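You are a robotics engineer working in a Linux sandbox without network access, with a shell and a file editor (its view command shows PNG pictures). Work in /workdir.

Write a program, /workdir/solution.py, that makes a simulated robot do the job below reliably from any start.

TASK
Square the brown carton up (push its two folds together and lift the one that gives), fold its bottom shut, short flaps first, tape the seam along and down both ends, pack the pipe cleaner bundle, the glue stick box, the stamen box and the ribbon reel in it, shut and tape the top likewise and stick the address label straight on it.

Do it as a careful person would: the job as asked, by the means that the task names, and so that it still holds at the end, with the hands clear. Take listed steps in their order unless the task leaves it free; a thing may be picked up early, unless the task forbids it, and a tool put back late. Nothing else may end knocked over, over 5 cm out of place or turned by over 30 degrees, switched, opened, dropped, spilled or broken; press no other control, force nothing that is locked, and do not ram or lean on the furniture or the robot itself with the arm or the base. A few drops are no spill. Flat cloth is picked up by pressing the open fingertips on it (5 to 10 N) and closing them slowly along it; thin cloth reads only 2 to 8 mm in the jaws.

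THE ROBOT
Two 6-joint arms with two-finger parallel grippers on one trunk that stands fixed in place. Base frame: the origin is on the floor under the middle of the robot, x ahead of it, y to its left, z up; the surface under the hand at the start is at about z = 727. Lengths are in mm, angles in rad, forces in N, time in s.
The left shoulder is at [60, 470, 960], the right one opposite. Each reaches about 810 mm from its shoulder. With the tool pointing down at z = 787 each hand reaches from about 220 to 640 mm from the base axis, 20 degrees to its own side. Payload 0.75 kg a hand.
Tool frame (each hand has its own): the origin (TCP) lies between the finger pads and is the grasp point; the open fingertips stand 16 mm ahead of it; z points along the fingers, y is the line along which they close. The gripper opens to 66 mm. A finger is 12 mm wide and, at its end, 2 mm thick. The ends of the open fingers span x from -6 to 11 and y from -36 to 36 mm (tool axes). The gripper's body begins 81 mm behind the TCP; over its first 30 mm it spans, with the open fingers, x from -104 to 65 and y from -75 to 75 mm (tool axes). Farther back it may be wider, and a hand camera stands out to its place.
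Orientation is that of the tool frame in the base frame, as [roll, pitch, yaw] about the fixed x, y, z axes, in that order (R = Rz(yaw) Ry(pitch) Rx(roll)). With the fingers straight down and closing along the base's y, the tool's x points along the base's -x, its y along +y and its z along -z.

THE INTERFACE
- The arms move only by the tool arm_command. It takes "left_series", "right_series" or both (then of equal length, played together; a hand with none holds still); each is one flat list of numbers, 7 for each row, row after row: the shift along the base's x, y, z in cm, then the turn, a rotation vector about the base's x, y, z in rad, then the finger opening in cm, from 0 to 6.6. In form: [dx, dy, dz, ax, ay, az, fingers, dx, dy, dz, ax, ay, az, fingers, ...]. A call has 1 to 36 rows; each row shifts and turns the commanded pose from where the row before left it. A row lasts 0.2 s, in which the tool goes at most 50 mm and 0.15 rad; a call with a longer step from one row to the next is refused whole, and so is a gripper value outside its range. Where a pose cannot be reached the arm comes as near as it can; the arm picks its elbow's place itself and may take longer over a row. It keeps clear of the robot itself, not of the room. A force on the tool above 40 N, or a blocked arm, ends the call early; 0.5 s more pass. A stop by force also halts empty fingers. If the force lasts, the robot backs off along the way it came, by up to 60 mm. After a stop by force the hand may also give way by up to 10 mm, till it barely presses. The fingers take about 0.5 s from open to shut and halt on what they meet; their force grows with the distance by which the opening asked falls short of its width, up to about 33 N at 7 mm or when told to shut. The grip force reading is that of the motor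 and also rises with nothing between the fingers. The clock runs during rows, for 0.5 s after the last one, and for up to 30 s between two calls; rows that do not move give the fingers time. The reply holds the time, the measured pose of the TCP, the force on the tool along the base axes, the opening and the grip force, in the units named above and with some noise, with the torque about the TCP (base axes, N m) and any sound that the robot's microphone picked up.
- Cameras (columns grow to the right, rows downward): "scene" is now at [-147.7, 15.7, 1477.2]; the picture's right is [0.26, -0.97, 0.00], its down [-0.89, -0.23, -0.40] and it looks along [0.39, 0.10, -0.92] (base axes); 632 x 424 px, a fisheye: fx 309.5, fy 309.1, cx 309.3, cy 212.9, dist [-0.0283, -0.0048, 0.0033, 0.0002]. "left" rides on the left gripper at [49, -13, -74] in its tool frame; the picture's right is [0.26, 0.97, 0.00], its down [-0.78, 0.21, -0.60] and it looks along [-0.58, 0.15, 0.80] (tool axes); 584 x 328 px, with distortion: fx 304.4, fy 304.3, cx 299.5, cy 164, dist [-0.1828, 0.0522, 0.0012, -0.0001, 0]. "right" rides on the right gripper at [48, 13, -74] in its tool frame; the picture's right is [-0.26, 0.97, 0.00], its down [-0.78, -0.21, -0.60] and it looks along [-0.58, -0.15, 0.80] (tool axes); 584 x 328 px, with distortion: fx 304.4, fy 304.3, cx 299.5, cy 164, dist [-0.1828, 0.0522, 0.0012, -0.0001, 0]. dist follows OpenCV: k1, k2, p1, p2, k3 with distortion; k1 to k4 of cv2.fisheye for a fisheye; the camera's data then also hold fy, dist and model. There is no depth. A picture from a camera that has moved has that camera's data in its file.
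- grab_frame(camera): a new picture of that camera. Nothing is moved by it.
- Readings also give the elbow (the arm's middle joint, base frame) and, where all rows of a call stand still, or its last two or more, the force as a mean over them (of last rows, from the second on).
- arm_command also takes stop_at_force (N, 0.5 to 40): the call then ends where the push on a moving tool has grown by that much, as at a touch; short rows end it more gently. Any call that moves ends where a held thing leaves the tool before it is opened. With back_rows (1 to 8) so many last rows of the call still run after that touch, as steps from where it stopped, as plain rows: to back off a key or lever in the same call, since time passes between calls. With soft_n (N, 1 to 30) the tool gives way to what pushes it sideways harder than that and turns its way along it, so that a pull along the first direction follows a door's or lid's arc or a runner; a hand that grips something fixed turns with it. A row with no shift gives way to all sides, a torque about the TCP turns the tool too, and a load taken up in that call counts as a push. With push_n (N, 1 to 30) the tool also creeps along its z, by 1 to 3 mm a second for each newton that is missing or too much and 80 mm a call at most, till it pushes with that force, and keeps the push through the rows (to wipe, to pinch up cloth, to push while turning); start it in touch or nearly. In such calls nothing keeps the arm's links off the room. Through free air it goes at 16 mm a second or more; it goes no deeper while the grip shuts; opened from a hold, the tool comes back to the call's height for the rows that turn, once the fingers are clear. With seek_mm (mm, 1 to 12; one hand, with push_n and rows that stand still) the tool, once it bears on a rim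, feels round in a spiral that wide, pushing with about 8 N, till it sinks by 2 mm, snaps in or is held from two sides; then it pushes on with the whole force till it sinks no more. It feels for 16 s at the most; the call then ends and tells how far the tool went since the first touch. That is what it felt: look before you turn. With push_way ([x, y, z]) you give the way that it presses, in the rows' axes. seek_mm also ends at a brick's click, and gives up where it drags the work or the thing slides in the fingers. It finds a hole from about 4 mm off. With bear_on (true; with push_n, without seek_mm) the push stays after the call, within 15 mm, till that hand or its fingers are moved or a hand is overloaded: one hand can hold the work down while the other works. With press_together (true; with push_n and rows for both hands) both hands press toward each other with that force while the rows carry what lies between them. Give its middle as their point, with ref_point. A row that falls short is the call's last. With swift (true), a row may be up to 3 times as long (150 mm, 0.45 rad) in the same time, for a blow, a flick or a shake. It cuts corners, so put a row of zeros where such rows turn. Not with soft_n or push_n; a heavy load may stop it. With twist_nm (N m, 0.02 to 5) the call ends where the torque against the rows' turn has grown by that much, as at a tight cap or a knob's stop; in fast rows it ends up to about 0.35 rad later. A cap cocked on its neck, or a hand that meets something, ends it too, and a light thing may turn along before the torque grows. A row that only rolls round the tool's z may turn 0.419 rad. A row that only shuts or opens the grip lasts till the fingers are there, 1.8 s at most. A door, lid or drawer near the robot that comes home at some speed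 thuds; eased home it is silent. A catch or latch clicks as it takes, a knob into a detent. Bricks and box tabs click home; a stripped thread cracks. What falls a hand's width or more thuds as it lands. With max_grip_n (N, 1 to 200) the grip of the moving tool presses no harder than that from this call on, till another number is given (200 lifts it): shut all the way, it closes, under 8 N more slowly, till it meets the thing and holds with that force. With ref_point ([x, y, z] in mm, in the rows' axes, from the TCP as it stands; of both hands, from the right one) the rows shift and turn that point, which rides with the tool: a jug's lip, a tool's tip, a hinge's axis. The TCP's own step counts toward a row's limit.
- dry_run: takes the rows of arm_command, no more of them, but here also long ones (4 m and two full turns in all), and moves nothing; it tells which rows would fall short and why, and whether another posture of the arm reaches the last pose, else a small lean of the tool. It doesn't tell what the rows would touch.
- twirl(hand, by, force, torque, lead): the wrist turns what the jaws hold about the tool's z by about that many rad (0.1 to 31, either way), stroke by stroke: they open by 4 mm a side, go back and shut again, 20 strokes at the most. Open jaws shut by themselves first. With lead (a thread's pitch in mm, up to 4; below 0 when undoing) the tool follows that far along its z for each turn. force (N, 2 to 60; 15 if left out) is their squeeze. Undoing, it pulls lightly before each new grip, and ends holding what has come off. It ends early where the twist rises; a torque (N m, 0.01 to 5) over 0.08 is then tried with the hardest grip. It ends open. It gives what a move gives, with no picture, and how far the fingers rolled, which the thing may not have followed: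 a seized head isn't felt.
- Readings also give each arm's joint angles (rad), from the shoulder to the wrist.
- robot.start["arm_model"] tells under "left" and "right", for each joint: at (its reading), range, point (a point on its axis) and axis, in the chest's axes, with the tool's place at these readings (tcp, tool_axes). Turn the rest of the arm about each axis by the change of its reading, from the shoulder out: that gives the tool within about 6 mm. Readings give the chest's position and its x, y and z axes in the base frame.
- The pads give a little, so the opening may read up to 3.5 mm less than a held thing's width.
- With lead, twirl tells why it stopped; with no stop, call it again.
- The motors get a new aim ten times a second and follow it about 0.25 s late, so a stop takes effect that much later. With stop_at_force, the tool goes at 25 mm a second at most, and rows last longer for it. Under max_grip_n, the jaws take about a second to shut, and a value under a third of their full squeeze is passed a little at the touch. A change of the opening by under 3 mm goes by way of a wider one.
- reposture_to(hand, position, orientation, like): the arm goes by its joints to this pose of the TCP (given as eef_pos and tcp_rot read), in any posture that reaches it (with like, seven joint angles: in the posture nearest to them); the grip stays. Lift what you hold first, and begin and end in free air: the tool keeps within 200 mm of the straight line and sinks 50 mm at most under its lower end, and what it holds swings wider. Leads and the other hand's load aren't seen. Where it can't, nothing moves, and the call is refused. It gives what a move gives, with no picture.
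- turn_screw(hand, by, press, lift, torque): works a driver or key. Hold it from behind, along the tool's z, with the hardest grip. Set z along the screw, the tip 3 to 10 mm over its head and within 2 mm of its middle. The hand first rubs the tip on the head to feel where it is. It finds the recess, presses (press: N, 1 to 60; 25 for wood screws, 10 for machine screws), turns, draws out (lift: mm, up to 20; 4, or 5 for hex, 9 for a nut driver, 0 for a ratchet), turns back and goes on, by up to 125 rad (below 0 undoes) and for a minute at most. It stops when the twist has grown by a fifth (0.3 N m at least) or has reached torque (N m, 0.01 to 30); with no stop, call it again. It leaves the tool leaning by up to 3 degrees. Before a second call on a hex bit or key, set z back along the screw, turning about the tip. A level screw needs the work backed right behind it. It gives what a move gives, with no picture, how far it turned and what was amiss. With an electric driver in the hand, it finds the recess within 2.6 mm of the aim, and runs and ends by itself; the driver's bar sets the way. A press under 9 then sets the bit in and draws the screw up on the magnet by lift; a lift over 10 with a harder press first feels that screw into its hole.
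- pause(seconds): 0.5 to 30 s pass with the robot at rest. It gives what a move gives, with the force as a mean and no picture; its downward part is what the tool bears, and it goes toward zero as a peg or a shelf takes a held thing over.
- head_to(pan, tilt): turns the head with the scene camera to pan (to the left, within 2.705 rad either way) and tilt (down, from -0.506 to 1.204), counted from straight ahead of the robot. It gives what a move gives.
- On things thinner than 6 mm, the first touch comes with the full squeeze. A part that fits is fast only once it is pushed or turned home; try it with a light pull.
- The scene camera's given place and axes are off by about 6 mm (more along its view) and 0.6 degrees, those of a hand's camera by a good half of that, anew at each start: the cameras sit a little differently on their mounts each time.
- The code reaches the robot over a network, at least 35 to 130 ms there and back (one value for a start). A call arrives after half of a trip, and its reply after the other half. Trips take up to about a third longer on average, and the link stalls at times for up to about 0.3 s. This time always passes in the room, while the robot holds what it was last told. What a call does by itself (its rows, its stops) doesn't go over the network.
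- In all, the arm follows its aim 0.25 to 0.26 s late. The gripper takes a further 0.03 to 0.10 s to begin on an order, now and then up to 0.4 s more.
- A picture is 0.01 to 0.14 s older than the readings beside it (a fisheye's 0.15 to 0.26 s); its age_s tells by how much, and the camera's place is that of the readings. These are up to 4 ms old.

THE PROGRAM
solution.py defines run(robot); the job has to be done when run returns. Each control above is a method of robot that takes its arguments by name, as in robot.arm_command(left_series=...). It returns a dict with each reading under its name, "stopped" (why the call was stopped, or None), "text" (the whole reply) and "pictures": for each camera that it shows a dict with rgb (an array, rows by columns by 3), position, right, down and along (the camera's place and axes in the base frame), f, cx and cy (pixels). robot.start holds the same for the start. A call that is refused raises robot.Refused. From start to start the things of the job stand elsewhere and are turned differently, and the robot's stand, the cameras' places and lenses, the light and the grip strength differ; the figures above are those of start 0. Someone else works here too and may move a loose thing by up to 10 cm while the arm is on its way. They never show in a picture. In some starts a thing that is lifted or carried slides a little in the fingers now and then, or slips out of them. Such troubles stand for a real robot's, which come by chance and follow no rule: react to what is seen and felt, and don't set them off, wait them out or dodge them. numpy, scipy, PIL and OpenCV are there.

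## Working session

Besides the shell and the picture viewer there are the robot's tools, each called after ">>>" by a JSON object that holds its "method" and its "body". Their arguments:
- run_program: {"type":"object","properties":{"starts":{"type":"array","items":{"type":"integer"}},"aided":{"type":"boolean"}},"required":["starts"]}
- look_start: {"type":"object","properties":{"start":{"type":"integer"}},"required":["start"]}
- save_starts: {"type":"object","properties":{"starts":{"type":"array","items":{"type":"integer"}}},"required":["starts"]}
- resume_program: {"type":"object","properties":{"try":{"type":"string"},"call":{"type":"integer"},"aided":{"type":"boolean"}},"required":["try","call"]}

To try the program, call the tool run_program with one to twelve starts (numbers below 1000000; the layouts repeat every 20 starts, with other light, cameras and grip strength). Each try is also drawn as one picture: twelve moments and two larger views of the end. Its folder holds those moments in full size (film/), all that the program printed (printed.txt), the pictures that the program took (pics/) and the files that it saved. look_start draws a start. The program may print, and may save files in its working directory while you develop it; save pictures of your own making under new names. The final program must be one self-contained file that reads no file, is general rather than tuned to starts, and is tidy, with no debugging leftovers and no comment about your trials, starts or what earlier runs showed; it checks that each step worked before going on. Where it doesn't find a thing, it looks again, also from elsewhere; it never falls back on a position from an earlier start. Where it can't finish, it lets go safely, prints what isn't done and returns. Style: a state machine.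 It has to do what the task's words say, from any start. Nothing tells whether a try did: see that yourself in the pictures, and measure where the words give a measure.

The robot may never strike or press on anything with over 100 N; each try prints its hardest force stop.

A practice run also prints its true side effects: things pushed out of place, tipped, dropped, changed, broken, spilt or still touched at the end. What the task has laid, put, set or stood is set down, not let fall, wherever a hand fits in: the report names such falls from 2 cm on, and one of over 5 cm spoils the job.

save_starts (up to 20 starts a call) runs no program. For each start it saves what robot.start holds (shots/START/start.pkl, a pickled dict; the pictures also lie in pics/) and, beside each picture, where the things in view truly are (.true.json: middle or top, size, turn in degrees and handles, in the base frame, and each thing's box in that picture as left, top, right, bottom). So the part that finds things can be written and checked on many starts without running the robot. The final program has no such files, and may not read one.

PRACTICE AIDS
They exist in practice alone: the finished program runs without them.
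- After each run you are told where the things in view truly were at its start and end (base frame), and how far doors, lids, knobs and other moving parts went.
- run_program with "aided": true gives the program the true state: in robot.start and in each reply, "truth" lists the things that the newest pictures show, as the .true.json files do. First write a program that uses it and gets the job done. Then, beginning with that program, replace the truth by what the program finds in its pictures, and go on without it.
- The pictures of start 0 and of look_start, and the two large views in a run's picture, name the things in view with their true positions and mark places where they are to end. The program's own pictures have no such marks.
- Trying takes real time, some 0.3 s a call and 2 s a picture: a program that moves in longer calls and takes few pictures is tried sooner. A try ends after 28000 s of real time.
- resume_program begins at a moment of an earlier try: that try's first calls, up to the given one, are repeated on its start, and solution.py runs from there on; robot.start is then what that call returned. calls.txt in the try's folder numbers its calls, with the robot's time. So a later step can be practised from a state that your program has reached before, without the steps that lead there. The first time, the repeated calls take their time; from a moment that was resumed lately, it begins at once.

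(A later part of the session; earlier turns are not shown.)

View /tmp/a.png

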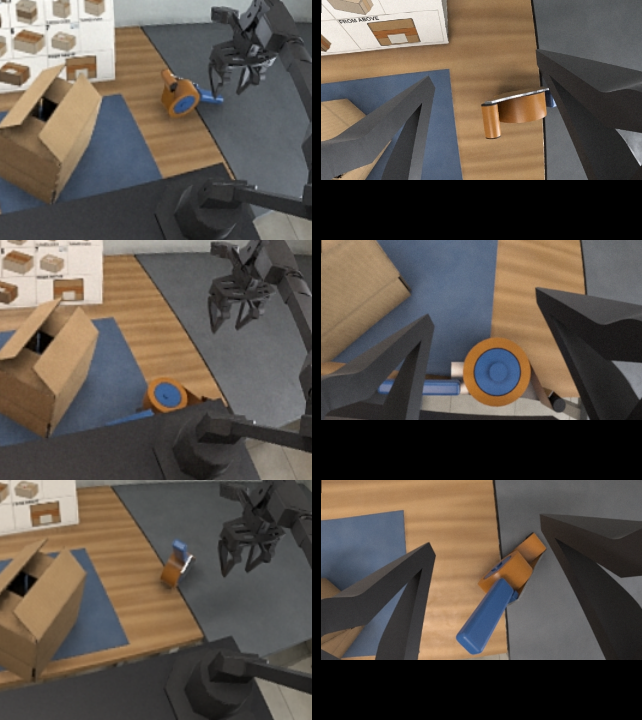

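```bash
cd /workdir/dev; wc -l src/*; cat src/60_tape.py
```

```text
   303 src/10_base.py
   234 src/20_rig.py
   296 src/30_things.py
   146 src/35_carton.py
   193 src/40_bench.py
   156 src/45_items.py
   290 src/50_fold.py
   395 src/60_tape.py
   299 src/80_job.py
  2312 total


# ------------------------------------------------------------------ taping

# The gun's frame here has its origin in the middle of the roller.
ROLLER_HEIGHT, ROLLER, HANDLE = 29, 12.5, 22
GUN_GRIP = Pose(vec(-186, 32.3, -7), aim(0, 48, 180))
GUN_WEIGHT, GUN_MIDDLE = 5, vec(-117, 42, 0)
# For each way that the gun may rest, its middle once it is righted, and the stretch of its handle to grip.
Rest = namedtuple("Rest", "middle neck end")
RESTS = {**dict.fromkeys(FALLEN_GUNS, Rest(vec(-93, -70, 0), vec(-180, 0, 12), vec(-240, 0, -7))),
         UPSIDE_DOWN: Rest(vec(-117, -22, 0), vec(-212, -32.3, -7), vec(-272, -32.3, -5)),
         False: Rest(GUN_MIDDLE, GUN_GRIP.p, vec(-272, 32.3, -7))}
SLIDING_GRIPS = ((0, 60), (0.1, 85), (0.6, 110), (0.7, 60), (1, 85), (1, 45))     # share of that stretch, pitch
GUN_OUTLINE = np.array([(*corner, z) for z in (-27, 27) for corner in
                        np.vstack([disc(54, -103, 60)[::3], disc(ROLLER)[::5], oblong(130, 22, -228, 32)])])
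END_WALL = HALF_LENGTH + CARD / 2 + ROLLER       # the roller's y on an end wall
TAIL = 53                                        # how far down the tape goes there
STEEP = 65                                       # tipped up so far, the gun's weight does not turn it in the jaws


def swivelled(grip, angle, slide=0):
    """A grip on the gun after that has turned between the pads and slid along its handle."""
    return reach(grip.p + 9 * grip.R[:, 2] + X * slide, ry(-angle) @ grip.R, part=9 * Z)


class Taper:
    """Works the tape gun with the right hand, while the left one holds the carton."""

    def __init__(self, bench):
        self.bench, self.rig = bench, bench.rig
        self.grip = GUN_GRIP
        self.home = None
        self.track = self.drift = 0      # where the roller is to run across the seam, and how far it strays
        self.twist, self.widest = 0, HANDLE      # the handle's twist in the jaws, and how far it has prised them open

    def hold(self, grip, weight=GUN_WEIGHT):
        self.grip = grip
        outline, middle, roller = ((points - grip.p) @ grip.R for points in (GUN_OUTLINE, GUN_MIDDLE, ZERO))
        self.rig.arms["right"].carry(outline, weight, middle, roller)

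    def twist_to(self, angle):
        self.hold(self.grip._replace(R=self.grip.R @ rz(angle - self.twist)))
        self.twist = angle

    def lying(self, gun, tilt=0, up=0, opening=0):
        """The hand's pose on the gun as it lies, or tilted up on its nose."""
        nose, axes = vec(ROLLER, 0, -ROLLER_HEIGHT), gun.R @ ry(tilt)
        return Pose(gun.p + gun.R @ X * ROLLER + Z * up + axes @ (self.grip.p - nose),
                    axes @ self.grip.R, opening)

    def rolling(self, y, z, lean, x=0):
        """The hand's pose with the roller at a point over the carton's top, and the
        handle leaning ahead from upright."""
        carton = self.bench.carton
        axes = carton.R @ rx(-lean) @ np.column_stack([-Z, -Y, -X])
        return Pose(carton.at(x, y, z + CARD / 2) + axes @ self.grip.p, axes @ self.grip.R, 0)

    def see_gun(self):
        """Settle the gun's place from close by, unless it has fallen the wrong way up."""
        bench, gun = self.bench, self.bench.things[GUN]
        if not gun.tipped:
            bench.fly({"right": bench.view_from("right", gun.p + gun.R @ (-170, 45, ROLLER_HEIGHT), 290)})
            close_by = Search(gun.p[:2] + (gun.R @ (-103, 60, 0))[:2], 42, None, 0.55)
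            if not bench.spot(GUN, [self.rig.picture("right")], close_by):
                raise Trouble("the tape gun is no longer where it was")
        return bench.things[GUN]

    def is_home(self, gun):
        home = self.home
        return (norm(gun.p + gun.R @ RESTS[gun.tipped].middle - home.p - home.R @ GUN_MIDDLE) < 32
                and abs(wrap(gun.yaw - home.yaw)) < 18)

    def is_handy(self, gun):
        arm, self.grip = self.rig.arms["right"], GUN_GRIP
        pose = self.lying(gun, opening=44)
        return (abs(wrap(gun.yaw - self.home.yaw)) < 40 and arm.can_reach(pose)
                and gap(arm.points(pose), self.bench.blocks(GUN)) > 0)

    def settle(self, lies_well):
        """Right the gun and slide it toward the place where it was found, till it lies well."""
        for _ in range(6):
            gun = self.see_gun()
            if not gun.tipped and lies_well(gun):
                return gun
            if gun.tipped == UPSIDE_DOWN and self.is_home(gun):
                self.flip(gun)
            else:
                self.slide(gun)
            self.bench.look_for(GUN)
        raise Trouble("cannot bring the tape gun back to its place")

    def take(self, gun, grip):
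        rig, self.grip = self.rig, grip
        self.bench.fly({"right": self.lying(gun, 0, 70, 44)})
        rig.move({"right": self.lying(gun, 0, 40, 44)}, step=15, trim=True)
        rig.move({"right": self.lying(gun, 0, 0, 44)}, step=8)
        rig.move({"right": self.lying(gun)}, hold=4, max_grip_n=200)
        if not 18 < rig.width("right") < 32:
            raise Trouble("the fingers missed the tape gun's handle")

    def leave(self):
        self.rig.release("right", 30)
        self.rig.back_off("right", 70)

    def slide(self, gun):
        """Grip the handle in any way that is within reach, and slide the gun toward its
        place as far as the hand can follow. If it stands on edge, tip it over there."""
        arm, blocks, rest = self.rig.arms["right"], self.bench.blocks(GUN), RESTS[gun.tipped]
        way = [Pose(middle - rz(yaw) @ rest.middle, rz(yaw)) for middle, yaw in zip(
            np.linspace(gun.p + gun.R @ rest.middle, self.home.p + self.home.R @ GUN_MIDDLE, 25),
            gun.yaw + np.linspace(0, wrap(self.home.yaw - gun.yaw), 25))]
        if gun.tipped and gun.tipped != UPSIDE_DOWN:
            edge = shifted(way[-1], way[-1].R @ Y * -ROLLER_HEIGHT)
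            way += [carried(way[-1], edge, Pose(edge.p, edge.R @ rx(lean))) for lean in (14, 28, 42)]

        def path(grip):
            self.grip = grip
            return list(itertools.takewhile(
                lambda pose: arm.can_reach(pose, shifted(pose, 40 * Z)) and gap(arm.points(pose), blocks) > 3,
                (self.lying(place, 0 if gun.tipped else 2) for place in way)))

        grips = [Pose(rest.neck + share * (rest.end - rest.neck) + Z * abs(lean) / 4, rx(lean) @ aim(0, pitch, roll))
                 for lean, (share, pitch), roll in itertools.product((0, -15, 15, -28, 28), SLIDING_GRIPS, (180, 0))]
        grip = max(grips, key=lambda grip: len(path(grip)))
        if len(path(grip)) < 3:
            self.draw_in(gun)
        else:
            self.take(gun, grip)
            self.rig.move({"right": path(grip)}, step=12, turn=0.06)
        self.leave()

    def draw_in(self, gun):
        """Press on the roll of a gun whose handle is out of reach, and draw it nearer."""
        roll = gun.blocks()[0]
        top = at_height(roll.place, roll.top - 4)
        heading = heading_of(top - self.rig.arms["right"].shoulder)
        finger = reach(top, aim(heading, 55), 0)
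        self.bench.fly({"right": shifted(finger, 40 * Z)})
        self.rig.lower("right", finger, 12)
        self.rig.move({"right": shifted(finger, rz(heading) @ X * -110)}, step=8)

    def flip(self, gun):
        """Hang the gun by the end of its handle, where it swivels between the fingertips,
        turn it round, and lay it down on its other side."""
        end = RESTS[gun.tipped].end
        foot = at_height(gun.p + gun.R @ end, TABLE)
        axes = rz(heading_of(gun.p - self.rig.arms["right"].shoulder) + 28)

        def hand(x, z, pitch, roll):
            return reach(foot + axes @ (x, 0, z), axes @ aim(0, pitch, roll), 0, 9 * Z)

        self.take(gun, Pose(end, gun.R.T @ axes @ aim(0, 90, 180)))
        self.rig.move({"right": [hand(40, 150, 90, 180), *(hand(130, 330, 90, roll) for roll in (180, 90, 0)),
                                 hand(200, 330, 55, 0),
                                 *(hand(255 * (1 - cos(tilt)), 20 + 280 * sin(tilt), 90 - 0.45 * tilt, 0)
                                   for tilt in range(78, -1, -13))]}, step=14)
        self.leave()

    def tipping_place(self, gun):
        """The lying gun, turned and drawn back till the hand can tip it up on its nose."""
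        arm = self.rig.arms["right"]
        axes = rz(max(gun.yaw, heading_of(gun.p - arm.shoulder) + 24))
        for back in range(0, 200, 10):
            place = Pose(gun.p - back * axes[:, 0], axes)
            if arm.can_reach(self.lying(place, STEEP, 45)):
                return place
        raise Trouble("the tape gun is out of reach")

    def fetch(self):
        gun = self.settle(self.is_handy)
        self.take(gun, GUN_GRIP)
        place = self.tipping_place(gun)
        del self.bench.things[GUN]
        self.hold(GUN_GRIP, 0.6 * GUN_WEIGHT)
        self.rig.move({"right": [self.lying(place, tilt) for tilt in np.linspace(2, STEEP, 6)]}, step=14)
        self.hold(GUN_GRIP)
        self.rig.move({"right": self.lying(place, STEEP, 45)}, step=12)

    def dangle(self, target):
        """Take the gun to a pose, letting it hang while it turns about the upright."""
        start = self.rig.arms["right"].goal
        turn = heading_of(target.R[:, 1]) - heading_of(start.R[:, 1])
        rest = rotvec(rz(-turn) @ target.R @ start.R.T)
        way = [Pose(start.p + k * (target.p - start.p) + sin(180 * k) * vec(-45, 0, 20),
                    rz(k * turn) @ rotmat(k * rest) @ start.R) for k in np.linspace(0, 1, 7)[1:]]
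        self.rig.move({"right": way}, trim=True)

    def put_back(self):
        """Stand the gun on its nose, and tip it over on to its side."""
        rig, place = self.rig, self.tipping_place(self.home)
        self.dangle(self.lying(place, STEEP, 45))
        try:
            rig.move({"right": [self.lying(place, tilt, tilt / 4) for tilt in np.linspace(STEEP, 12, 5)]}, step=14)
            self.hold(self.grip, 0.6 * GUN_WEIGHT)
            rig.move({"right": [self.lying(place, 3), self.lying(self.home, 2)]}, step=8)
            self.hold(self.grip, 1)
            rig.move({"right": self.lying(self.home)}, rows=3)
        finally:
            rig.release("right", 22)
            self.bench.things[GUN] = self.home
            rig.move({"right": shifted(rig.arms["right"].goal, 80 * Z)}, step=20)

    def astride(self, z):
        """The open left hand with a fingertip on each long flap."""
        carton = self.bench.carton
        return reach(carton.at(0, 60, z + CARD / 2), carton.R @ aim(-95, 48), OPEN)

    def aside(self, x, y, z):
        """The shut left hand on the far flap, out of the gun's way."""
        return reach(self.bench.carton.at(x, y, z + CARD / 2), aim(-100, 35, -90), 0)

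    def shut_flaps(self):
        self.bench.fly({"left": self.astride(85)})
        self.rig.move({"left": self.astride(3)}, step=6, push={"left": -12 * Z})
        if self.rig.miss("left")[2] > 9:
            raise Trouble("the flaps do not lie flat")

    def see_roller(self):
        """Show the roller to the left hand's camera, to learn how the gun sits in the jaws."""
        self.rig.move({"right": [self.rolling(y, 44, 0) for y in (-150, -25)]}, step=25, hold=1)
        camera, hand = self.rig.picture("left"), self.rig.arms["right"].pose()
        blue = np.log(camera.rgb[..., 2] + 8)      # the tape has less of it than all behind it
        edges = [(vec(a, -ROLLER, side * 25), Z * side) for a in (4, 0, -4, -8) for side in (1, -1)]
        edges += [(vec(ROLLER - 0.5, -3, z), X) for z in range(-18, 19, 6)]
        points, outward = np.array(edges).transpose(1, 0, 2)

        def agreement(grip):
            inner, outer = (sample(blue, camera.project(
                hand.p + (points + side * np.multiply.outer((0.7, 2, 4), outward) - grip.p) @ grip.R @ hand.R.T))
                for side in (-1, 1))
            return np.tanh(outer - inner).mean()

        grip = max((swivelled(self.grip, angle, slide) for angle, slide
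                    in lattice(np.arange(-5, 22, 0.3), range(-44, 9))), key=agreement)
        self.rig.move({"right": self.rolling(-150, 44, 0)}, step=25)
        if agreement(grip) < 0.35:
            raise Trouble("the tape gun does not sit in the fingers as it should")
        self.hold(grip)

    def roll(self, force, *steps, **options):
        """Lead the roller along the seam, pressing with a force along y and z. Gives what was heard."""
        rig, axes = self.rig, self.bench.carton.R
        rig.heard.clear()
        rig.move({"right": [self.rolling(*step, self.track - self.drift) for step in steps]},
                 push={"right": axes @ vec(0, *force)}, **options)
        self.drift += 0.7 * ((rig.miss("right") @ axes)[0] - self.drift)
        return list(rig.heard)

    def press(self, side, force, z, lean):
        """Lead the roller along an end wall. Its push twists the handle in the jaws, so the hand
        then rolls on by as much as it has given way. Jaws that are prised open also let the gun swivel."""
        rig, arm = self.rig, self.rig.arms["right"]
        heard = self.roll((-side * force, 0), (side * END_WALL, z, lean), step=6, rows=3)
        miss, swept = [rig.miss("right"), arm.goal.R @ np.cross(Z, arm.tip)] @ self.bench.carton.R[:, 1]
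        if abs(miss) > 28:
            raise Trouble("the roller does not meet the carton's end")
        most = 6 + 5 * np.clip(rig.width("right") - HANDLE, 0, 6)
        self.twist_to(np.clip(self.twist + np.clip(math.degrees(1.4 * miss / swept), -7, 7), -most, most))
        self.track += 4.5 * max(0, rig.width("right") - self.widest)
        self.widest = max(self.widest, rig.width("right"))
        return heard

    def lay_tail(self, side, start, end, lean):
        """Roll along an end wall, again a little to either side if no tape comes off the roll."""
        self.roll((0, 0), (side * (END_WALL + 7), start, lean), step=8, rows=3)
        for aside, force in ((0, 3.8), (10, 4.3), (-20, 4.3)):
            self.track += side * aside
            for share in (0.4, 0.7, 1, 1, 1):
                self.press(side, share * force, start, lean)
            rips = ["rip" in self.press(side, force, z, lean) for z in np.linspace(start, end, 4)[1:]]
            if any(rips if side > 0 else rips[:2]):
                return True
            self.press(side, 1, end, lean)
        return False

    def tape(self):
        self.track, self.drift, self.widest = -6, 0, HANDLE + 1.3
        self.dangle(self.rolling(-185, 44, 0))
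        try:
            self.shut_flaps()
            self.see_roller()
            self.lay_tape()
        finally:
            self.withdraw()

    def lay_tape(self):
        """Roll the tape up one end, along the seam and down the other end, and cut it. The gun
        gives way to the side by the way it is pressed, so each stretch has a track of its own."""
        rig, roll = self.rig, self.roll
        roll((0, 0), (-END_WALL - 18, -TAIL, 15), step=20)
        if not self.lay_tail(-1, -TAIL, -3, 15):
            raise Trouble("the tape does not stick to the carton's end")
        self.twist_to(0)
        roll((0, 0), (-END_WALL, 0, 15), rows=5)
        roll((0, 0), (-END_WALL, 22, 12), step=6)
        for aside in (2, 10, -20):
            self.track += aside
            roll((0, 0), (-84, 22, 10), step=6, rows=5)
            if "rip" in roll((0, -7), (-89, ROLLER, 10), rows=7):
                break
        self.track += 3
        if "snap" in roll((1, -7), (0, ROLLER, 10), step=7):
            raise Trouble("the tape has torn")
        rig.move({"left": self.astride(45)}, step=12, push={"left": ZERO})
        rig.move({"left": shifted(self.astride(55), self.bench.carton.R @ (70, 10, 0), 0)})
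        rig.travel({"left": self.aside(55, 20, 40)})
        rig.lower("left", self.aside(55, 20, 2), 24)
        roll((1, -7), (50, ROLLER, 25), step=8)
        roll((0.5, -6), (94, ROLLER, 40), step=6)
        roll((0, 0), (102, ROLLER, 45), rows=4)
        self.track += 6
        roll((0, 0), (END_WALL + 6, ROLLER, 55), step=5)
        self.lay_tail(1, -10, -TAIL, 60)
        if "snap" not in self.press(1, 3.5, -TAIL, 35):
            roll((-3, 0), (END_WALL + 6, -TAIL, 20), step=6)
        self.twist_to(0)
        roll((0, 0), (END_WALL + 12, -TAIL, 35), rows=6)

    def withdraw(self):
        """Take the gun off the carton, wherever it has got to, and then the left hand."""
        (left, right), carton = self.rig.arms.values(), self.bench.carton
        _, y, z = (right.goal.p + right.goal.R @ right.tip - carton.top) @ carton.R
        y = np.sign(y) * 165 if z < ROLLER else y
        self.twist_to(0)
        self.roll((0, 0), (y, z, 20 + 10 * np.sign(y)), (y, 60, 10), step=20, rows=4)
        self.rig.move({"left": shifted(left.goal, carton.R @ (10, 0, 58))}, step=12, push=RELAXED)
        self.roll((0, 0), (-190, 80, 0))


# --------------------------------------------------------------- labelling

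LABEL_X = 38                                     # the label's place across the carton's top
LABEL_HEADING = -25                              # that of the fingers, from the label's length


class Labeller:
    """Takes the label off its feeder by the end that stands out, and sticks it on."""

    def __init__(self, bench):
        self.bench, self.rig = bench, bench.rig

    def peel(self):
        bench, rig = self.bench, self.rig
        label = bench.things["label"]
        close_by = Search(label.p[:2], 21, (label.yaw - 12, label.yaw + 12), 0.45)
        bench.fly({"left": bench.view_from("left", label.p + 75 * Z, 230)})
        if not bench.spot("label", [rig.picture("left")], close_by):
            raise Trouble("the label is no longer where it was")
        label = bench.things["label"]

        def jaws(x, z, opening):
            return reach(label.p + label.R @ (x, 0, 75 + z), label.R @ aim(LABEL_HEADING, 20, -90), opening)

        bench.fly({"left": jaws(-85, 25, 30)}, bend=-1)
        rig.move({"left": jaws(-61, 2, 30)}, step=12, trim=True)
        rig.move({"left": jaws(-33, 0, 30)}, step=6)
        rig.move({"left": jaws(-33, 0, 0)}, hold=4, max_grip_n=200)
        rig.move({"left": [jaws(-46, 1, 0), jaws(-76, 3, 0), jaws(-116, 8, 0)]}, step=6)
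        rig.move({"left": jaws(-120, 110, 0)}, step=20)
        if bench.spot("label", [rig.picture("scene")], close_by._replace(spread=7, needed=0.7)):
            raise Trouble("the label stayed on its feeder")

    def stick(self):
        rig, carton = self.rig, self.bench.carton

        def jaws(y, z, opening=0):
            return reach(carton.at(LABEL_X, y, z + CARD / 2), carton.R @ aim(LABEL_HEADING - 90, 16, -90), opening)

        def finger(y, z, x=0):
            return reach(carton.at(LABEL_X + x, y, z + CARD / 2), carton.R @ aim(60, 50), 0)

        self.bench.fly({"right": finger(-60, 70)})
        self.bench.fly({"left": jaws(42, 80)}, bend=-1)
        rig.move({"left": jaws(42, 45)}, step=12, trim=True)
        rig.move({"left": jaws(42, 7), "right": finger(-15, 30)}, step=5)
        rig.lower("right", finger(-15, 4), 6)
        rig.move({"left": jaws(42, 11, 10)}, hold=3)
        rig.move({"left": jaws(80, 11, 10)}, step=5)
        rig.move({"left": jaws(150, 70, 10), "right": finger(-15, 25)}, step=20, push=RELAXED)
        for x, y in ((0, 10), (-15, 35), (15, 35), (15, -20), (-15, -20)):
            rig.move({"right": finger(y, 22, x)}, step=15)
            rig.lower("right", finger(y, 4, x), 6)
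            rig.move({"right": finger(y, 22, x)}, step=6, push=RELAXED)

    def see_label(self):
        """By how many degrees the label on the carton is askew."""
        camera = self.bench.see_carton()
        carton = self.bench.carton
        guesses = (Thing("label", at_height(carton.at(LABEL_X + x, 9 + y, 0), carton.place[2] + 90),
                         carton.top[2] + CARD / 2 - 75) for x, y in lattice(*[range(-18, 19, 6)] * 2))
        label = refine(max(guesses, key=lambda guess: guess.match(camera, guess.place, 6)), [camera])
        if label.score < 0.35:
            raise Trouble("the label is not on the carton")
        return abs(wrap(label.yaw - carton.place[2], 90))
```

```bash
cd /workdir/dev; cat src/40_bench.py; cat src/80_job.py
```

```text
# ---------------------------------------------------------------- the bench

ITEMS = ("pipe cleaner bundle", "glue stick box", "stamen box", "ribbon reel")
HEAD_POSES = ((-0.2, 0.9), (-0.5, 0.85), (0.15, 0.95))
PARKED = {hand: Pose(vec(225, 530 * SIDE[hand], 1050), aim(0, 90), OPEN) for hand in HANDS}
OVERVIEWS = ({"left": (330, 60), "right": (470, -570)}, {"left": (460, 260), "right": (350, -220)})
# The leaflet, which leans back, and the hamper tray, counted from the mat's middle.
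BESIDE_THE_MAT = (Block(280 * X, (50, 260), 830), Block(350 * X, (50, 260), 990),
                  Block(vec(-37, 620, 0), (128, 152), 757))
# Where things are looked for (middle, spread, yaws), and the score that counts as found.
Search = namedtuple("Search", "middle spread yaws needed")
SEARCHES = {"mat": Search(None, None, None, 0.05),
            "flat carton": Search((420, -260), (160, 210), (-56, 56), 0.35),
            GUN: Search((450, -500), (280, 280), None, 0.48),
            "label": Search((520, 110), (160, 260), (-45, 45), 0.5),
            **dict.fromkeys(ITEMS, Search((420, -100), (240, 520), None, 0.5))}


class Bench:
    """Where things are on the table, and moves that keep clear of them."""

    def __init__(self, rig):
        self.rig = rig
        self.things, self.tipped = {}, dict.fromkeys(SHAPES, False)
        self.carton = None

    def floor_at(self, point):
        mat = self.things.get("mat")
        return MAT if mat and gap(at_height(point, TABLE)[None], mat.blocks()) < 0 else TABLE

    def blocks(self, *ignored):
        mat = self.things.get("mat")
        found = [Block(ZERO, PLATFORM[-1, :2] + 5, PLATFORM[-1, 2] + 3)]
        found += [Block(at_height(arm.shoulder, yaw), (112, 48), 900)
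                  for arm in self.rig.arms.values() for yaw in range(0, 180, 45)]
        if mat:
            found += [block._replace(place=block.place + mat.place) for block in BESIDE_THE_MAT]
        if self.carton and "carton" not in ignored:
            found += self.carton.blocks()
        return found + [block for name, thing in self.things.items()
                        if name not in (*ignored, "mat") for block in thing.blocks()]

    def fly(self, targets, *ignored, bend=1):
        """Bring hands to their poses, high enough over everything on the way."""
        targets = {hand: self.rig.arms[hand].leaned(target) for hand, target in targets.items()}
        blocks, ups, overs = self.blocks(*ignored), {}, {}
        for hand, target in targets.items():
            arm = self.rig.arms[hand]
            for level in np.arange(TABLE + 35, 1020, 25):
                ups[hand], overs[hand] = (arm.raised(pose, level) for pose in (arm.goal, target))
                if all(gap(arm.points(pose), blocks) > 10
                       for pose in arm.swing(ups[hand], overs[hand], 20, bend)):
                    break
        if any(norm(ups[hand].p - self.rig.arms[hand].goal.p) > 1 for hand in targets):
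            self.rig.move(ups, step=25)
        self.rig.travel(overs, bend)
        if any(norm(overs[hand].p - targets[hand].p) > 1 for hand in targets):
            self.rig.move(targets, step=25, trim=True)

    def park(self, *hands):
        away = {hand: PARKED[hand] for hand in hands or HANDS
                if norm(self.rig.arms[hand].goal.p - PARKED[hand].p) > 30
                and not self.rig.arms[hand].loaded}
        if away:
            self.fly(away)

    def turn_head(self, pan, tilt):
        self.rig.take(self.rig.robot.head_to(pan=pan, tilt=tilt))

    def view_from(self, hand, point, distance, heading=None, pitch=55):
        """A pose from which a hand's camera looks down on a point."""
        arm = self.rig.arms[hand]
        for pitch, roll in ((pitch, 155), (45, 155), (70, 90), (80, 0)):
            pose = reach(point, aim(heading or heading_of(point - arm.shoulder), pitch, roll), OPEN,
                         arm.mount.p + distance * arm.mount.R[:, 2])
            if arm.can_reach(pose):
                return pose
        raise OutOfReach(f"the {hand} camera cannot look at {point.round()}")

    def viewpoints(self):
        """Pictures of the table, from one place after another."""
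        self.park()
        yield [self.rig.picture("scene")]
        free = [hand for hand, arm in self.rig.arms.items() if not arm.loaded]
        for points in OVERVIEWS:
            self.fly({hand: self.view_from(hand, vec(*points[hand], TABLE), 400) for hand in free})
            yield [self.rig.picture(hand) for hand in free]
        self.park()
        for pose in HEAD_POSES[1:]:
            self.turn_head(*pose)
            camera = self.rig.picture("scene")
            self.turn_head(*HEAD_POSES[0])
            yield [camera]

    def spot(self, name, cameras, search=None):
        """Find a thing in pictures and note its place. False if it isn't there."""
        search = search or SEARCHES[name]
        rivals = [block for other, thing in self.things.items() if name in ITEMS
                  and other not in (name, "mat", "flat carton") for block in thing.blocks()]

        def best(tipped, yaws=None):
            thing = find(name, cameras, search.middle, search.spread, yaws, rivals, tipped)
            if name in ITEMS and self.floor_at(thing.p) != thing.floor:
                thing.floor = MAT
                refine(thing, cameras)
            return thing

        thing = best(name in ITEMS and self.tipped[name], search.yaws)
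        if name in ITEMS and (thing.tipped or thing.score < search.needed):
            other = best(not thing.tipped)
            if other.score > 0.2 + max(search.needed, best(thing.tipped).score):
                thing = other
        if name == GUN and thing.score < 0.72:
            other = max(map(best, FALLEN_GUNS), key=lambda gun: gun.score)
            if other.score > max(0.59, thing.score):
                thing = other
        if thing.score > search.needed:
            self.things[name], self.tipped[name] = thing, thing.tipped
        return thing.score > search.needed

    def look_for(self, *names):
        """Find things anew. Gives the first picture taken for it."""
        cameras = []
        for more in self.viewpoints():
            cameras += more
            names = [name for name in names if not self.spot(name, cameras)]
            if not names:
                return cameras[0]
        raise Trouble("cannot find the " + " or the ".join(names))

    def see_flat(self, camera):
        """Settle the flat carton's place by its edges, as its colour is much like the table's."""
        flat = self.things["flat carton"]
        guesses = (flat.place, find(flat.name, [camera], *SEARCHES[flat.name][:3]).place)
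        tube = max((Tube(place, 2).fit(camera, 32, 12, 0) for place in guesses), key=lambda tube: tube.score)
        if tube.score < 0.2:
            raise Trouble("cannot find the flat carton")
        flat.place = tube.place
        return flat.place

    def see_tube(self):
        """Settle the place of the carton on its side, and how far it is opened."""
        camera, place = self.rig.picture("scene"), self.carton.place

        def best(place, angles, spread, turn):
            return max((Tube(place, angle).fit(camera, spread, turn, 0) for angle in angles),
                       key=lambda tube: tube.score)

        for angles, spread, turn in ((range(66, 100, 8), 36, 8), (range(5, 105, 5), 36, 14),
                                     ((10, 40, 66, 78, 90), 112, 20)):
            tube = best(place, angles, spread, turn)
            tube = best(tube.place, range(tube.angle - 10, tube.angle + 11, 2), 16, 2)
            if tube.score > 0.36:
                break
        if tube.score < 0.27:
            raise Trouble("the carton does not look as it should")
        self.carton = tube

    def see_taped(self):
        """Whether the carton's upper flaps lie shut, with tape along the seam and down both ends."""
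        scene = self.rig.picture("scene")
        shut = Carton(self.carton.place, self.carton.stilts, dict.fromkeys(WALLS, 90)).fit(scene, 28, 10, 0)

        def covered(camera, points):
            red = [sample(camera.tint, camera.project(shut.top + (points + X * x) @ shut.R.T))[:, 0]
                   for x in (-7, 7, -47, 47)]
            return np.mean(np.minimum(*red[:2]) - np.maximum(*red[2:]) > 0.03)

        seam = covered(scene, lattice((0,), range(-95, 96, 10), (CARD / 2,)))
        if seam < 0.4:
            return False
        self.carton = shut
        tail = lattice((0,), (HALF_LENGTH + CARD / 2,), range(-38, -7, 5))
        self.fly({"right": self.view_from("right", shut.at(0, -HALF_LENGTH, -25), 240, shut.place[2] + 50, 15)})
        return min(seam, covered(scene, tail), covered(self.rig.picture("right"), tail * (1, -1, 1))) > 0.85

    def see_carton(self, swing=0):
        """Settle the carton's place, and its flaps within swing, on a new picture."""
        camera = self.rig.picture("scene")

        def bent(by):
            flaps = {name: angle + by * (name not in HANDS) for name, angle in self.carton.flaps.items()}
            return Carton(self.carton.place, self.carton.stilts, flaps)

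        for spread, turn, bend, needed in ((32, 10, 0, 0.26), (112, 30, swing, 0.26), (32, 10, 0, 0.21)):
            carton = max((bent(by).fit(camera, spread, turn, swing) for by in {-bend, 0, bend}),
                         key=lambda carton: carton.score)
            if carton.score > needed:
                self.carton = carton
                return camera
        raise Trouble("the carton does not look as it should")


# ------------------------------------------------------------------ the job

FOLDING_YAW, TAPING_YAW = 3, 44
# Poses (x, y, z, heading, pitch, roll) that show the table to the hands' cameras in many postures.
CALIBRATION_VIEWS = {
    "left": [(280, 100, 880, -105, 35, 0), (400, 100, 880, -60, 75, 90), (280, -20, 1000, -30, 35, 180),
             (280, 100, 940, -60, 90, 0), (460, 40, 940, -105, 15, -135), (460, 100, 940, -90, 15, 135),
             (280, 40, 1000, -105, 55, -135), (340, -20, 880, -30, 35, 0)],
    "right": [(460, -360, 880, 105, 75, -45), (340, -300, 880, 90, 90, 45), (280, -300, 1000, 60, 55, 90),
              (400, -420, 940, 90, 15, 135), (460, -420, 880, 30, 35, 180), (460, -300, 940, 90, 15, -135),
              (340, -420, 1000, 60, 35, 180), (460, -300, 880, 30, 90, 90)]}
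MOST_FAILURES, MOST_STEPS = 5, 120


class Job:
    """The state machine. Each state is a method that gives the name of the next one.
    After a failure it goes on with self.state, which a state may set for that case."""

    def __init__(self, robot):
        self.rig = Rig(robot)
        self.bench = Bench(self.rig)
        self.handler, self.folder = Handler(self.bench), Folder(self.bench)
        self.taper, self.labeller = Taper(self.bench), Labeller(self.bench)
        self.state = "survey"
        self.done, self.failures = Counter(), Counter()
        self.loose = list(ITEMS)
        self.to_do = ["square the carton up", "shut and tape its bottom", "pack the items",
                      "shut and tape its top", "stick the label on straight"]

    def run(self):
        for _ in range(MOST_STEPS):
            state = self.state
            if self.attempt(state, lambda: setattr(self, "state", getattr(self, state)())):
                self.done[state] += 1
            else:
                self.failures[state] += 1
                self.let_go()
            if self.state is None or self.failures[state] >= MOST_FAILURES:
                break
        self.attempt("park", self.bench.park)
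        print("Not done: " + "; ".join(self.to_do) if self.to_do else "The job is done.")

    def attempt(self, name, action, *arguments):
        try:
            action(*arguments)
        except (Trouble, self.rig.robot.Refused) as trouble:
            print(f"{name}: {trouble}")
            return False
        return True

    def let_go(self):
        """Stop pressing, put back what the hands hold, and draw them away."""
        self.attempt("let go", lambda: self.rig.move({hand: arm.goal for hand, arm in self.rig.arms.items()},
                                                     rows=4, push=RELAXED))
        for hand in HANDS:
            self.attempt("let go", self.free_hand, hand)

    def free_hand(self, hand):
        arm = self.rig.arms[hand]
        if not arm.loaded or self.rig.width(hand) < 12:
            self.rig.release(hand, 6)
        elif arm.weight < 1:
            self.handler.put_back(hand)
        else:
            self.taper.put_back()
        self.rig.back_off(hand, 50)

    def work_place(self, yaw):
        return vec(360, np.clip(self.bench.things["mat"].place[1] + 30, -200, -155), yaw)

    def survey(self):
        """Look at the table from many postures, to learn where the hands truly are."""
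        rig, bench = self.rig, self.bench
        bench.turn_head(*HEAD_POSES[0])
        scene = bench.look_for("mat", "flat carton")
        for name in ("label", *ITEMS):
            bench.spot(name, [scene])
        shots = [Shot("scene", scene, None)]
        for views in zip(*CALIBRATION_VIEWS.values()):
            rig.travel({hand: Pose(vec(*view[:3]), aim(*view[3:]), OPEN)
                        for hand, view in zip(HANDS, views)}, hold=1)
            shots += [Shot(hand, rig.picture(hand), rig.arms[hand].readings) for hand in HANDS]
        if min(calibrate(rig, shots, list(bench.things.values())).values()) < 120:
            raise Trouble("the cameras do not agree on the table")
        bench.look_for(GUN, "label")
        self.taper.home = self.taper.see_gun()
        return "make_room"

    def clear(self, camera, zones=()):
        """Move one item that is in the zones, or that no hand could pick up beside the
        open carton. False if none was moved."""
        opened = Carton(self.work_place(FOLDING_YAW), False, {"near": -50, "far": -50})
        work = [Block(self.work_place(yaw), (HALF_WIDTH + 8, HALF_LENGTH + 8), 900)
                for yaw in np.linspace(FOLDING_YAW, TAPING_YAW, 3)]

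        def handy(item, margin=8):
            return (gap(item.footprint(), work) > 8
                    and any(self.handler.grasps(item, opened.blocks(12), margin=margin)))

        return any(self.handler.shift(item.name, camera, zones, handy)
                   for item in map(self.bench.things.get, self.loose)
                   if gap(item.footprint(), zones) < 8 or not handy(item, 2))

    def make_room(self):
        """Drag the flat carton to where both hands reach its folds."""
        camera = self.bench.look_for(*ITEMS)
        place = self.bench.see_flat(camera)
        if self.done["make_room"] > 14:
            return "square"
        drag = self.folder.plan_drag(place) if self.folder.hindrance(place) > self.done["make_room"] // 3 else None
        if self.clear(camera, squaring_room(place, dragged(place, *drag) if drag else place)):
            return "make_room"
        if drag:
            self.folder.drag(place, *drag)
            return "make_room"
        return "square"

    def square(self):
        bench = self.bench
        flat = bench.carton is None
        self.state = "make_room" if flat else "check_square"
        tube = Tube(bench.things["flat carton"].place, 2) if flat else bench.carton
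        self.folder.square(tube, (0, 1, -1, 2, -2)[self.failures["square"]])
        bench.things.pop("flat carton", None)
        bench.carton = Tube(tube.place, 90)
        return "check_square"

    def check_square(self):
        self.folder.stand_by()
        self.bench.see_tube()
        tube = self.bench.carton
        if tube.angle < 8:
            self.bench.things["flat carton"], self.bench.carton = Thing("flat carton", tube.place), None
            return "make_room"
        return "square" if tube.angle < (75 if self.done["square"] < 3 else 68) else "stand_up"

    def see_carton(self, swing=0):
        self.folder.stand_by()
        return self.bench.see_carton(swing)

    def misplaced(self, yaw, play):
        return (abs(self.work_place(yaw) - self.bench.carton.place) > play).any()

    def place_carton(self, yaw=FOLDING_YAW, play=(26, 26, 6), swing=16):
        """Look at the carton, and set it on the work place if it is too far off."""
        self.see_carton(swing)
        carton = self.bench.carton
        if self.misplaced(yaw, play):
            self.folder.carry(Carton(self.work_place(yaw), carton.stilts, carton.flaps), 8,
                              force=8 if carton.stilts else 10)
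            self.see_carton(min(swing, 8))

    def stand_up(self):
        """Stand the squared carton up at the work place, its bottom on top. It is held
        lightly as it turns, or it would fold flat again."""
        if self.clear(self.bench.look_for(*ITEMS)):
            return "stand_up"
        self.folder.stand_by()
        self.bench.see_tube()
        place = self.work_place(FOLDING_YAW)
        if self.bench.carton.place[2] >= ASKEW:
            self.folder.carry(Tube(place - 75 * Y, 90), 32, (90, 90), offset=28)
            return "check_square"
        self.folder.carry(Carton(place, True), 55, (90, 180), rolling_force=6, offset=28)
        return "check_standing"

    def check_standing(self):
        try:
            self.see_carton()
        except Trouble:
            self.bench.carton = Tube(self.work_place(FOLDING_YAW) - 75 * Y, 90)
            self.state = "check_square"
            raise
        self.to_do.pop(0)
        return "fold_short_flaps"

    def fold_short_flaps(self):
        self.place_carton()
        self.folder.fold_short_flaps()
        return "fold_long_flaps"

    def fold_long_flaps(self):
        self.place_carton()
        self.folder.fold_long_flaps()
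        return "crease_long_flaps"

    def crease_long_flaps(self):
        self.see_carton(swing=16)
        self.folder.crease_long_flaps()
        return "turn_for_taping"

    def turn_for_taping(self):
        self.place_carton(TAPING_YAW, (16, 16, 5))
        return "fetch_gun"

    def fetch_gun(self):
        if self.failures["fetch_gun"] or GUN not in self.bench.things:
            self.bench.look_for(GUN)
        self.taper.fetch()
        return "tape"

    def tape(self):
        self.state = "check_gun"
        self.bench.see_carton(swing=8)
        self.taper.tape()
        return "return_gun"

    def return_gun(self):
        self.state = "check_gun"
        self.taper.put_back()
        return "check_gun"

    def check_gun(self):
        """The gun has to lie where it was found. If not, it is slid back there."""
        if self.failures["check_gun"] >= MOST_FAILURES - 2:
            return "check_tape"
        if self.failures["check_gun"] or GUN not in self.bench.things:
            self.bench.look_for(GUN)
        self.taper.settle(self.taper.is_home)
        return "check_tape"

    def check_tape(self):
        """The tape has to lie along the whole seam and keep the flaps shut."""
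        self.folder.stand_by()
        if not self.bench.see_taped():
            self.state = "turn_for_taping"
            raise Trouble("the tape does not cover the seam")
        self.to_do.pop(0)
        return "turn_over" if self.bench.carton.stilts else "stick_label"

    def turn_over(self):
        self.place_carton(swing=0)
        if self.bench.carton.place[2] >= ASKEW:
            raise Trouble("the carton stands askew")
        self.folder.carry(Carton(self.work_place(FOLDING_YAW), False), 55, (180, 0))
        return "spread_flaps"

    def spread_flaps(self):
        self.state = "check_spread"
        self.place_carton(swing=6)
        self.folder.spread_long_flaps()
        return "check_spread"

    def check_spread(self):
        self.bench.carton.flaps.update(near=-28, far=-28)      # midway, so that the picture decides
        self.place_carton(swing=24)
        wide_enough = -34 + 5 * self.done["check_spread"]
        flaps = self.bench.carton.flaps
        return "pack" if max(flaps["near"], flaps["far"]) < wide_enough else "spread_flaps"

    def pack(self):
        """Pack the next item, or have the left hand bring it within the right one's reach."""
        camera = self.bench.look_for(*self.loose)
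        self.bench.see_carton()
        if self.misplaced(FOLDING_YAW, (36, 36, 12)):
            self.place_carton(swing=0)
            camera = self.bench.look_for(*self.loose)
        for _ in self.loose:
            name = self.loose[0]
            grasp = next(self.handler.packing_grasps(self.bench.things[name]), None)
            if grasp:
                self.state = "check_packed"
                self.handler.pack(name, grasp)
                return "check_packed"
            if self.handler.shift(name, camera, (), lambda item: any(self.handler.packing_grasps(item, 6))):
                return "pack"
            self.loose.append(self.loose.pop(0))
        raise Trouble("cannot get any item within the right hand's reach")

    def check_packed(self):
        if not self.handler.see_packed(self.loose[:1]):
            self.state = "pack"
            raise Trouble(f"the {self.loose[0]} is not in the carton")
        self.loose.pop(0)
        if self.loose:
            return "pack"
        self.to_do.pop(0)
        return "fold_short_flaps"

    def stick_label(self):
        self.bench.look_for("label")
        self.bench.see_carton()
        self.labeller.peel()
        self.state = "check_label"
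        self.labeller.stick()
        return "check_label"

    def check_label(self):
        self.bench.park()
        self.state = "stick_label"
        if self.labeller.see_label() < 10:
            self.to_do.pop(0)
        return None


def run(robot):
    Job(robot).run()
```

```bash
cd /workdir/dev; cat ed.py; cat bld; cat gmock.py | head -60; cat x_drop.py
```

```text
import glob
def sub(a,b,n=1):
    fs=[f for f in sorted(glob.glob('/workdir/dev/src/*.py')) if a in open(f).read()]
    assert len(fs)==1,(fs,a); s=open(fs[0]).read(); assert n!=1 or s.count(a)==1,('many',a); open(fs[0],'w').write(s.replace(a,b))
def between(a,b,new):
    "replace from a up to (not including) b"
    fs=[f for f in sorted(glob.glob('/workdir/dev/src/*.py')) if a in open(f).read()]
    assert len(fs)==1,(fs,a); s=open(fs[0]).read(); assert s.count(a)==1,('many',a); i=s.index(a); j=s.index(b,i+1) if b else len(s); open(fs[0],'w').write(s[:i]+new+s[j:])
#!/usr/bin/env python3
# bld [stop=STATE] [from=RUN:STATE[:k]] [extra files]
import sys,glob,pickle,zlib,base64
D='/workdir/dev/'; s=''.join(open(f).read() for f in sorted(glob.glob(D+'src/*.py')))
if 'final' not in sys.argv:
    s+=''.join(open(D+f).read() for f in ['harness.py','truth.py','x_job.py']+[a for a in sys.argv[1:] if a.endswith('.py')])
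for a in sys.argv[1:]:
    if a.startswith(('fails=','tmax=','roll=')): s+='\n'+a.upper()+'\n'
    if a.startswith('stop='): s+=f'\nSTOP={a[5:]!r}\n'
    if a.startswith('from='):
        run,state,*k=a[5:].split(':'); d=sorted(glob.glob(f'/workdir/runs/{run}'))[0]
        n,_,blob=[m for m in pickle.load(open(d+'/marks.pkl','rb')) if m[1]==state][int(k[0]) if k else 0]
        s+=f'\nN0={n}\nBLOB={base64.b64encode(zlib.compress(blob))!r}\n'; print('resume',d.split('/')[-1],n)
open('/workdir/solution.py','w').write(s)
# kinematic check of the recovery on all recorded falls
__name__='x'
exec(open('/workdir/dev/mock3.py').read())
D=[d[:3] for d in pickle.load(open('/tmp/gset.pkl','rb'))]
def go(i):
    run,st,place=D[i]; m=Mock(int(run[9:])%20); m.log=[]; m.job=job=Job(m); job.state='check_gun'; b=job.bench; t=job.taper
    b.look_for('mat',GUN); t.home=b.things[GUN]; b.carton=Carton(job.work_place(44),True,dict(near=48,far=48,left=88,right=88))
    g=b.things[GUN]=Thing(GUN,place,tipped=(False,'on edge',UPSIDE_DOWN)[st]); t0=time.time()
    di=t.draw_in; t.draw_in=lambda g:(m.log.append('DRAW'),di(g))
    try:
        t.slide(g); m.log.append(f'grip {t.grip.p} z{t.grip.R[:,2].round(2).tolist()} end {job.rig.arms["right"].goal.p.round()}'); b.park()
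        if st==2:
            h=t.home; g=b.things[GUN]=Thing(GUN,at_height(h.p+h.R@(GUN_MIDDLE-RESTS[UPSIDE_DOWN].middle),h.yaw),tipped=UPSIDE_DOWN); t.flip(g); b.park()
    except Trouble as e: m.log.append(f'FAIL {e} '+'<'.join(f'{f.name}:{f.lineno}' for f in traceback.extract_tb(e.__traceback__)[:0:-1]))
    return ' '.join([run[9:],str(st),f'cpu={time.time()-t0:.0f}',*m.log,*(f'{k}={v}' for k,v in m.warn.items())])
import multiprocessing as mp
sys.modules['x']=sys.modules['__main__']
for o in mp.Pool(2).imap(go,[i for i in range(len(D)) if str(D[i][1]) in sys.argv[1]]): print(' '.join(o.split()))

# ---- drop test: lets the gun fall on purpose, to practise the recovery
def true_stance(T):
    t=T['blue tape gun']; c,h=vec(*t['centre']),vec(*t['handles'][0]); yaw=heading_of(c-h)
    if t['tilt']<15: return 'lying',true_place(T,'tape gun')
    if t['tilt']>165: return 'flipped',at_height(c+rz(t['yaw'])@[141,50,0],t['yaw'])
    if abs(t['tilt']-90)<10 and c[2]<785: return ('back' if h[2]>751 else 'belly'),at_height(c+rz(yaw)@X*(113 if h[2]>751 else 120),yaw)
    return 'odd',at_height(c,yaw)
def extra():
    rng=np.random.default_rng(int(abs(TAP.start['left_eef_pos'][0]*1000+TAP.start['right_contact_force'][0]*77)))
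    count=[0]
    def drop(job):
        tp,rig=job.taper,job.rig; job.state='check_gun'; count[0]+=1
        if count[0]>globals().get('DROPS',6): raise Halt
        back=rng.random()<.4; target=tp.rolling(-185,44,0)
        if back: tp.dangle(tp.rolling(-190,80,0)); target=tp.lying(tp.tipping_place(tp.home),STEEP,45)
        k=int(rng.integers(0,6)); move=rig.move
        rig.move=lambda paths,**o:move({'right':paths['right'][:k]+[paths['right'][k]._replace(grip=30)]},hold=3)
        try: tp.dangle(target)
        except Trouble: pass
        del rig.move
        rig.release('right',6); print('DROP',count[0],'back' if back else 'forth',k)
        job.failures.clear(); F0[0]=0
        raise Stopped('dropped')
    Job.tape=drop
    def again(job): 
        print('RESULT',*true_stance(TAP.T),job.taper.home.place,dict(job.failures)); job.failures.clear(); return 'fetch_gun'
    Job.check_tape=again
    for n in('slide','flip','draw_in'):
        watch(Taper,n,lambda t,r,g,n=n:print('  GUN',n,g.tipped,g.place,round(g.score,2),'->',*true_stance(TAP.T),TAP.n-TAP.T['blue tape gun']['n']))
```

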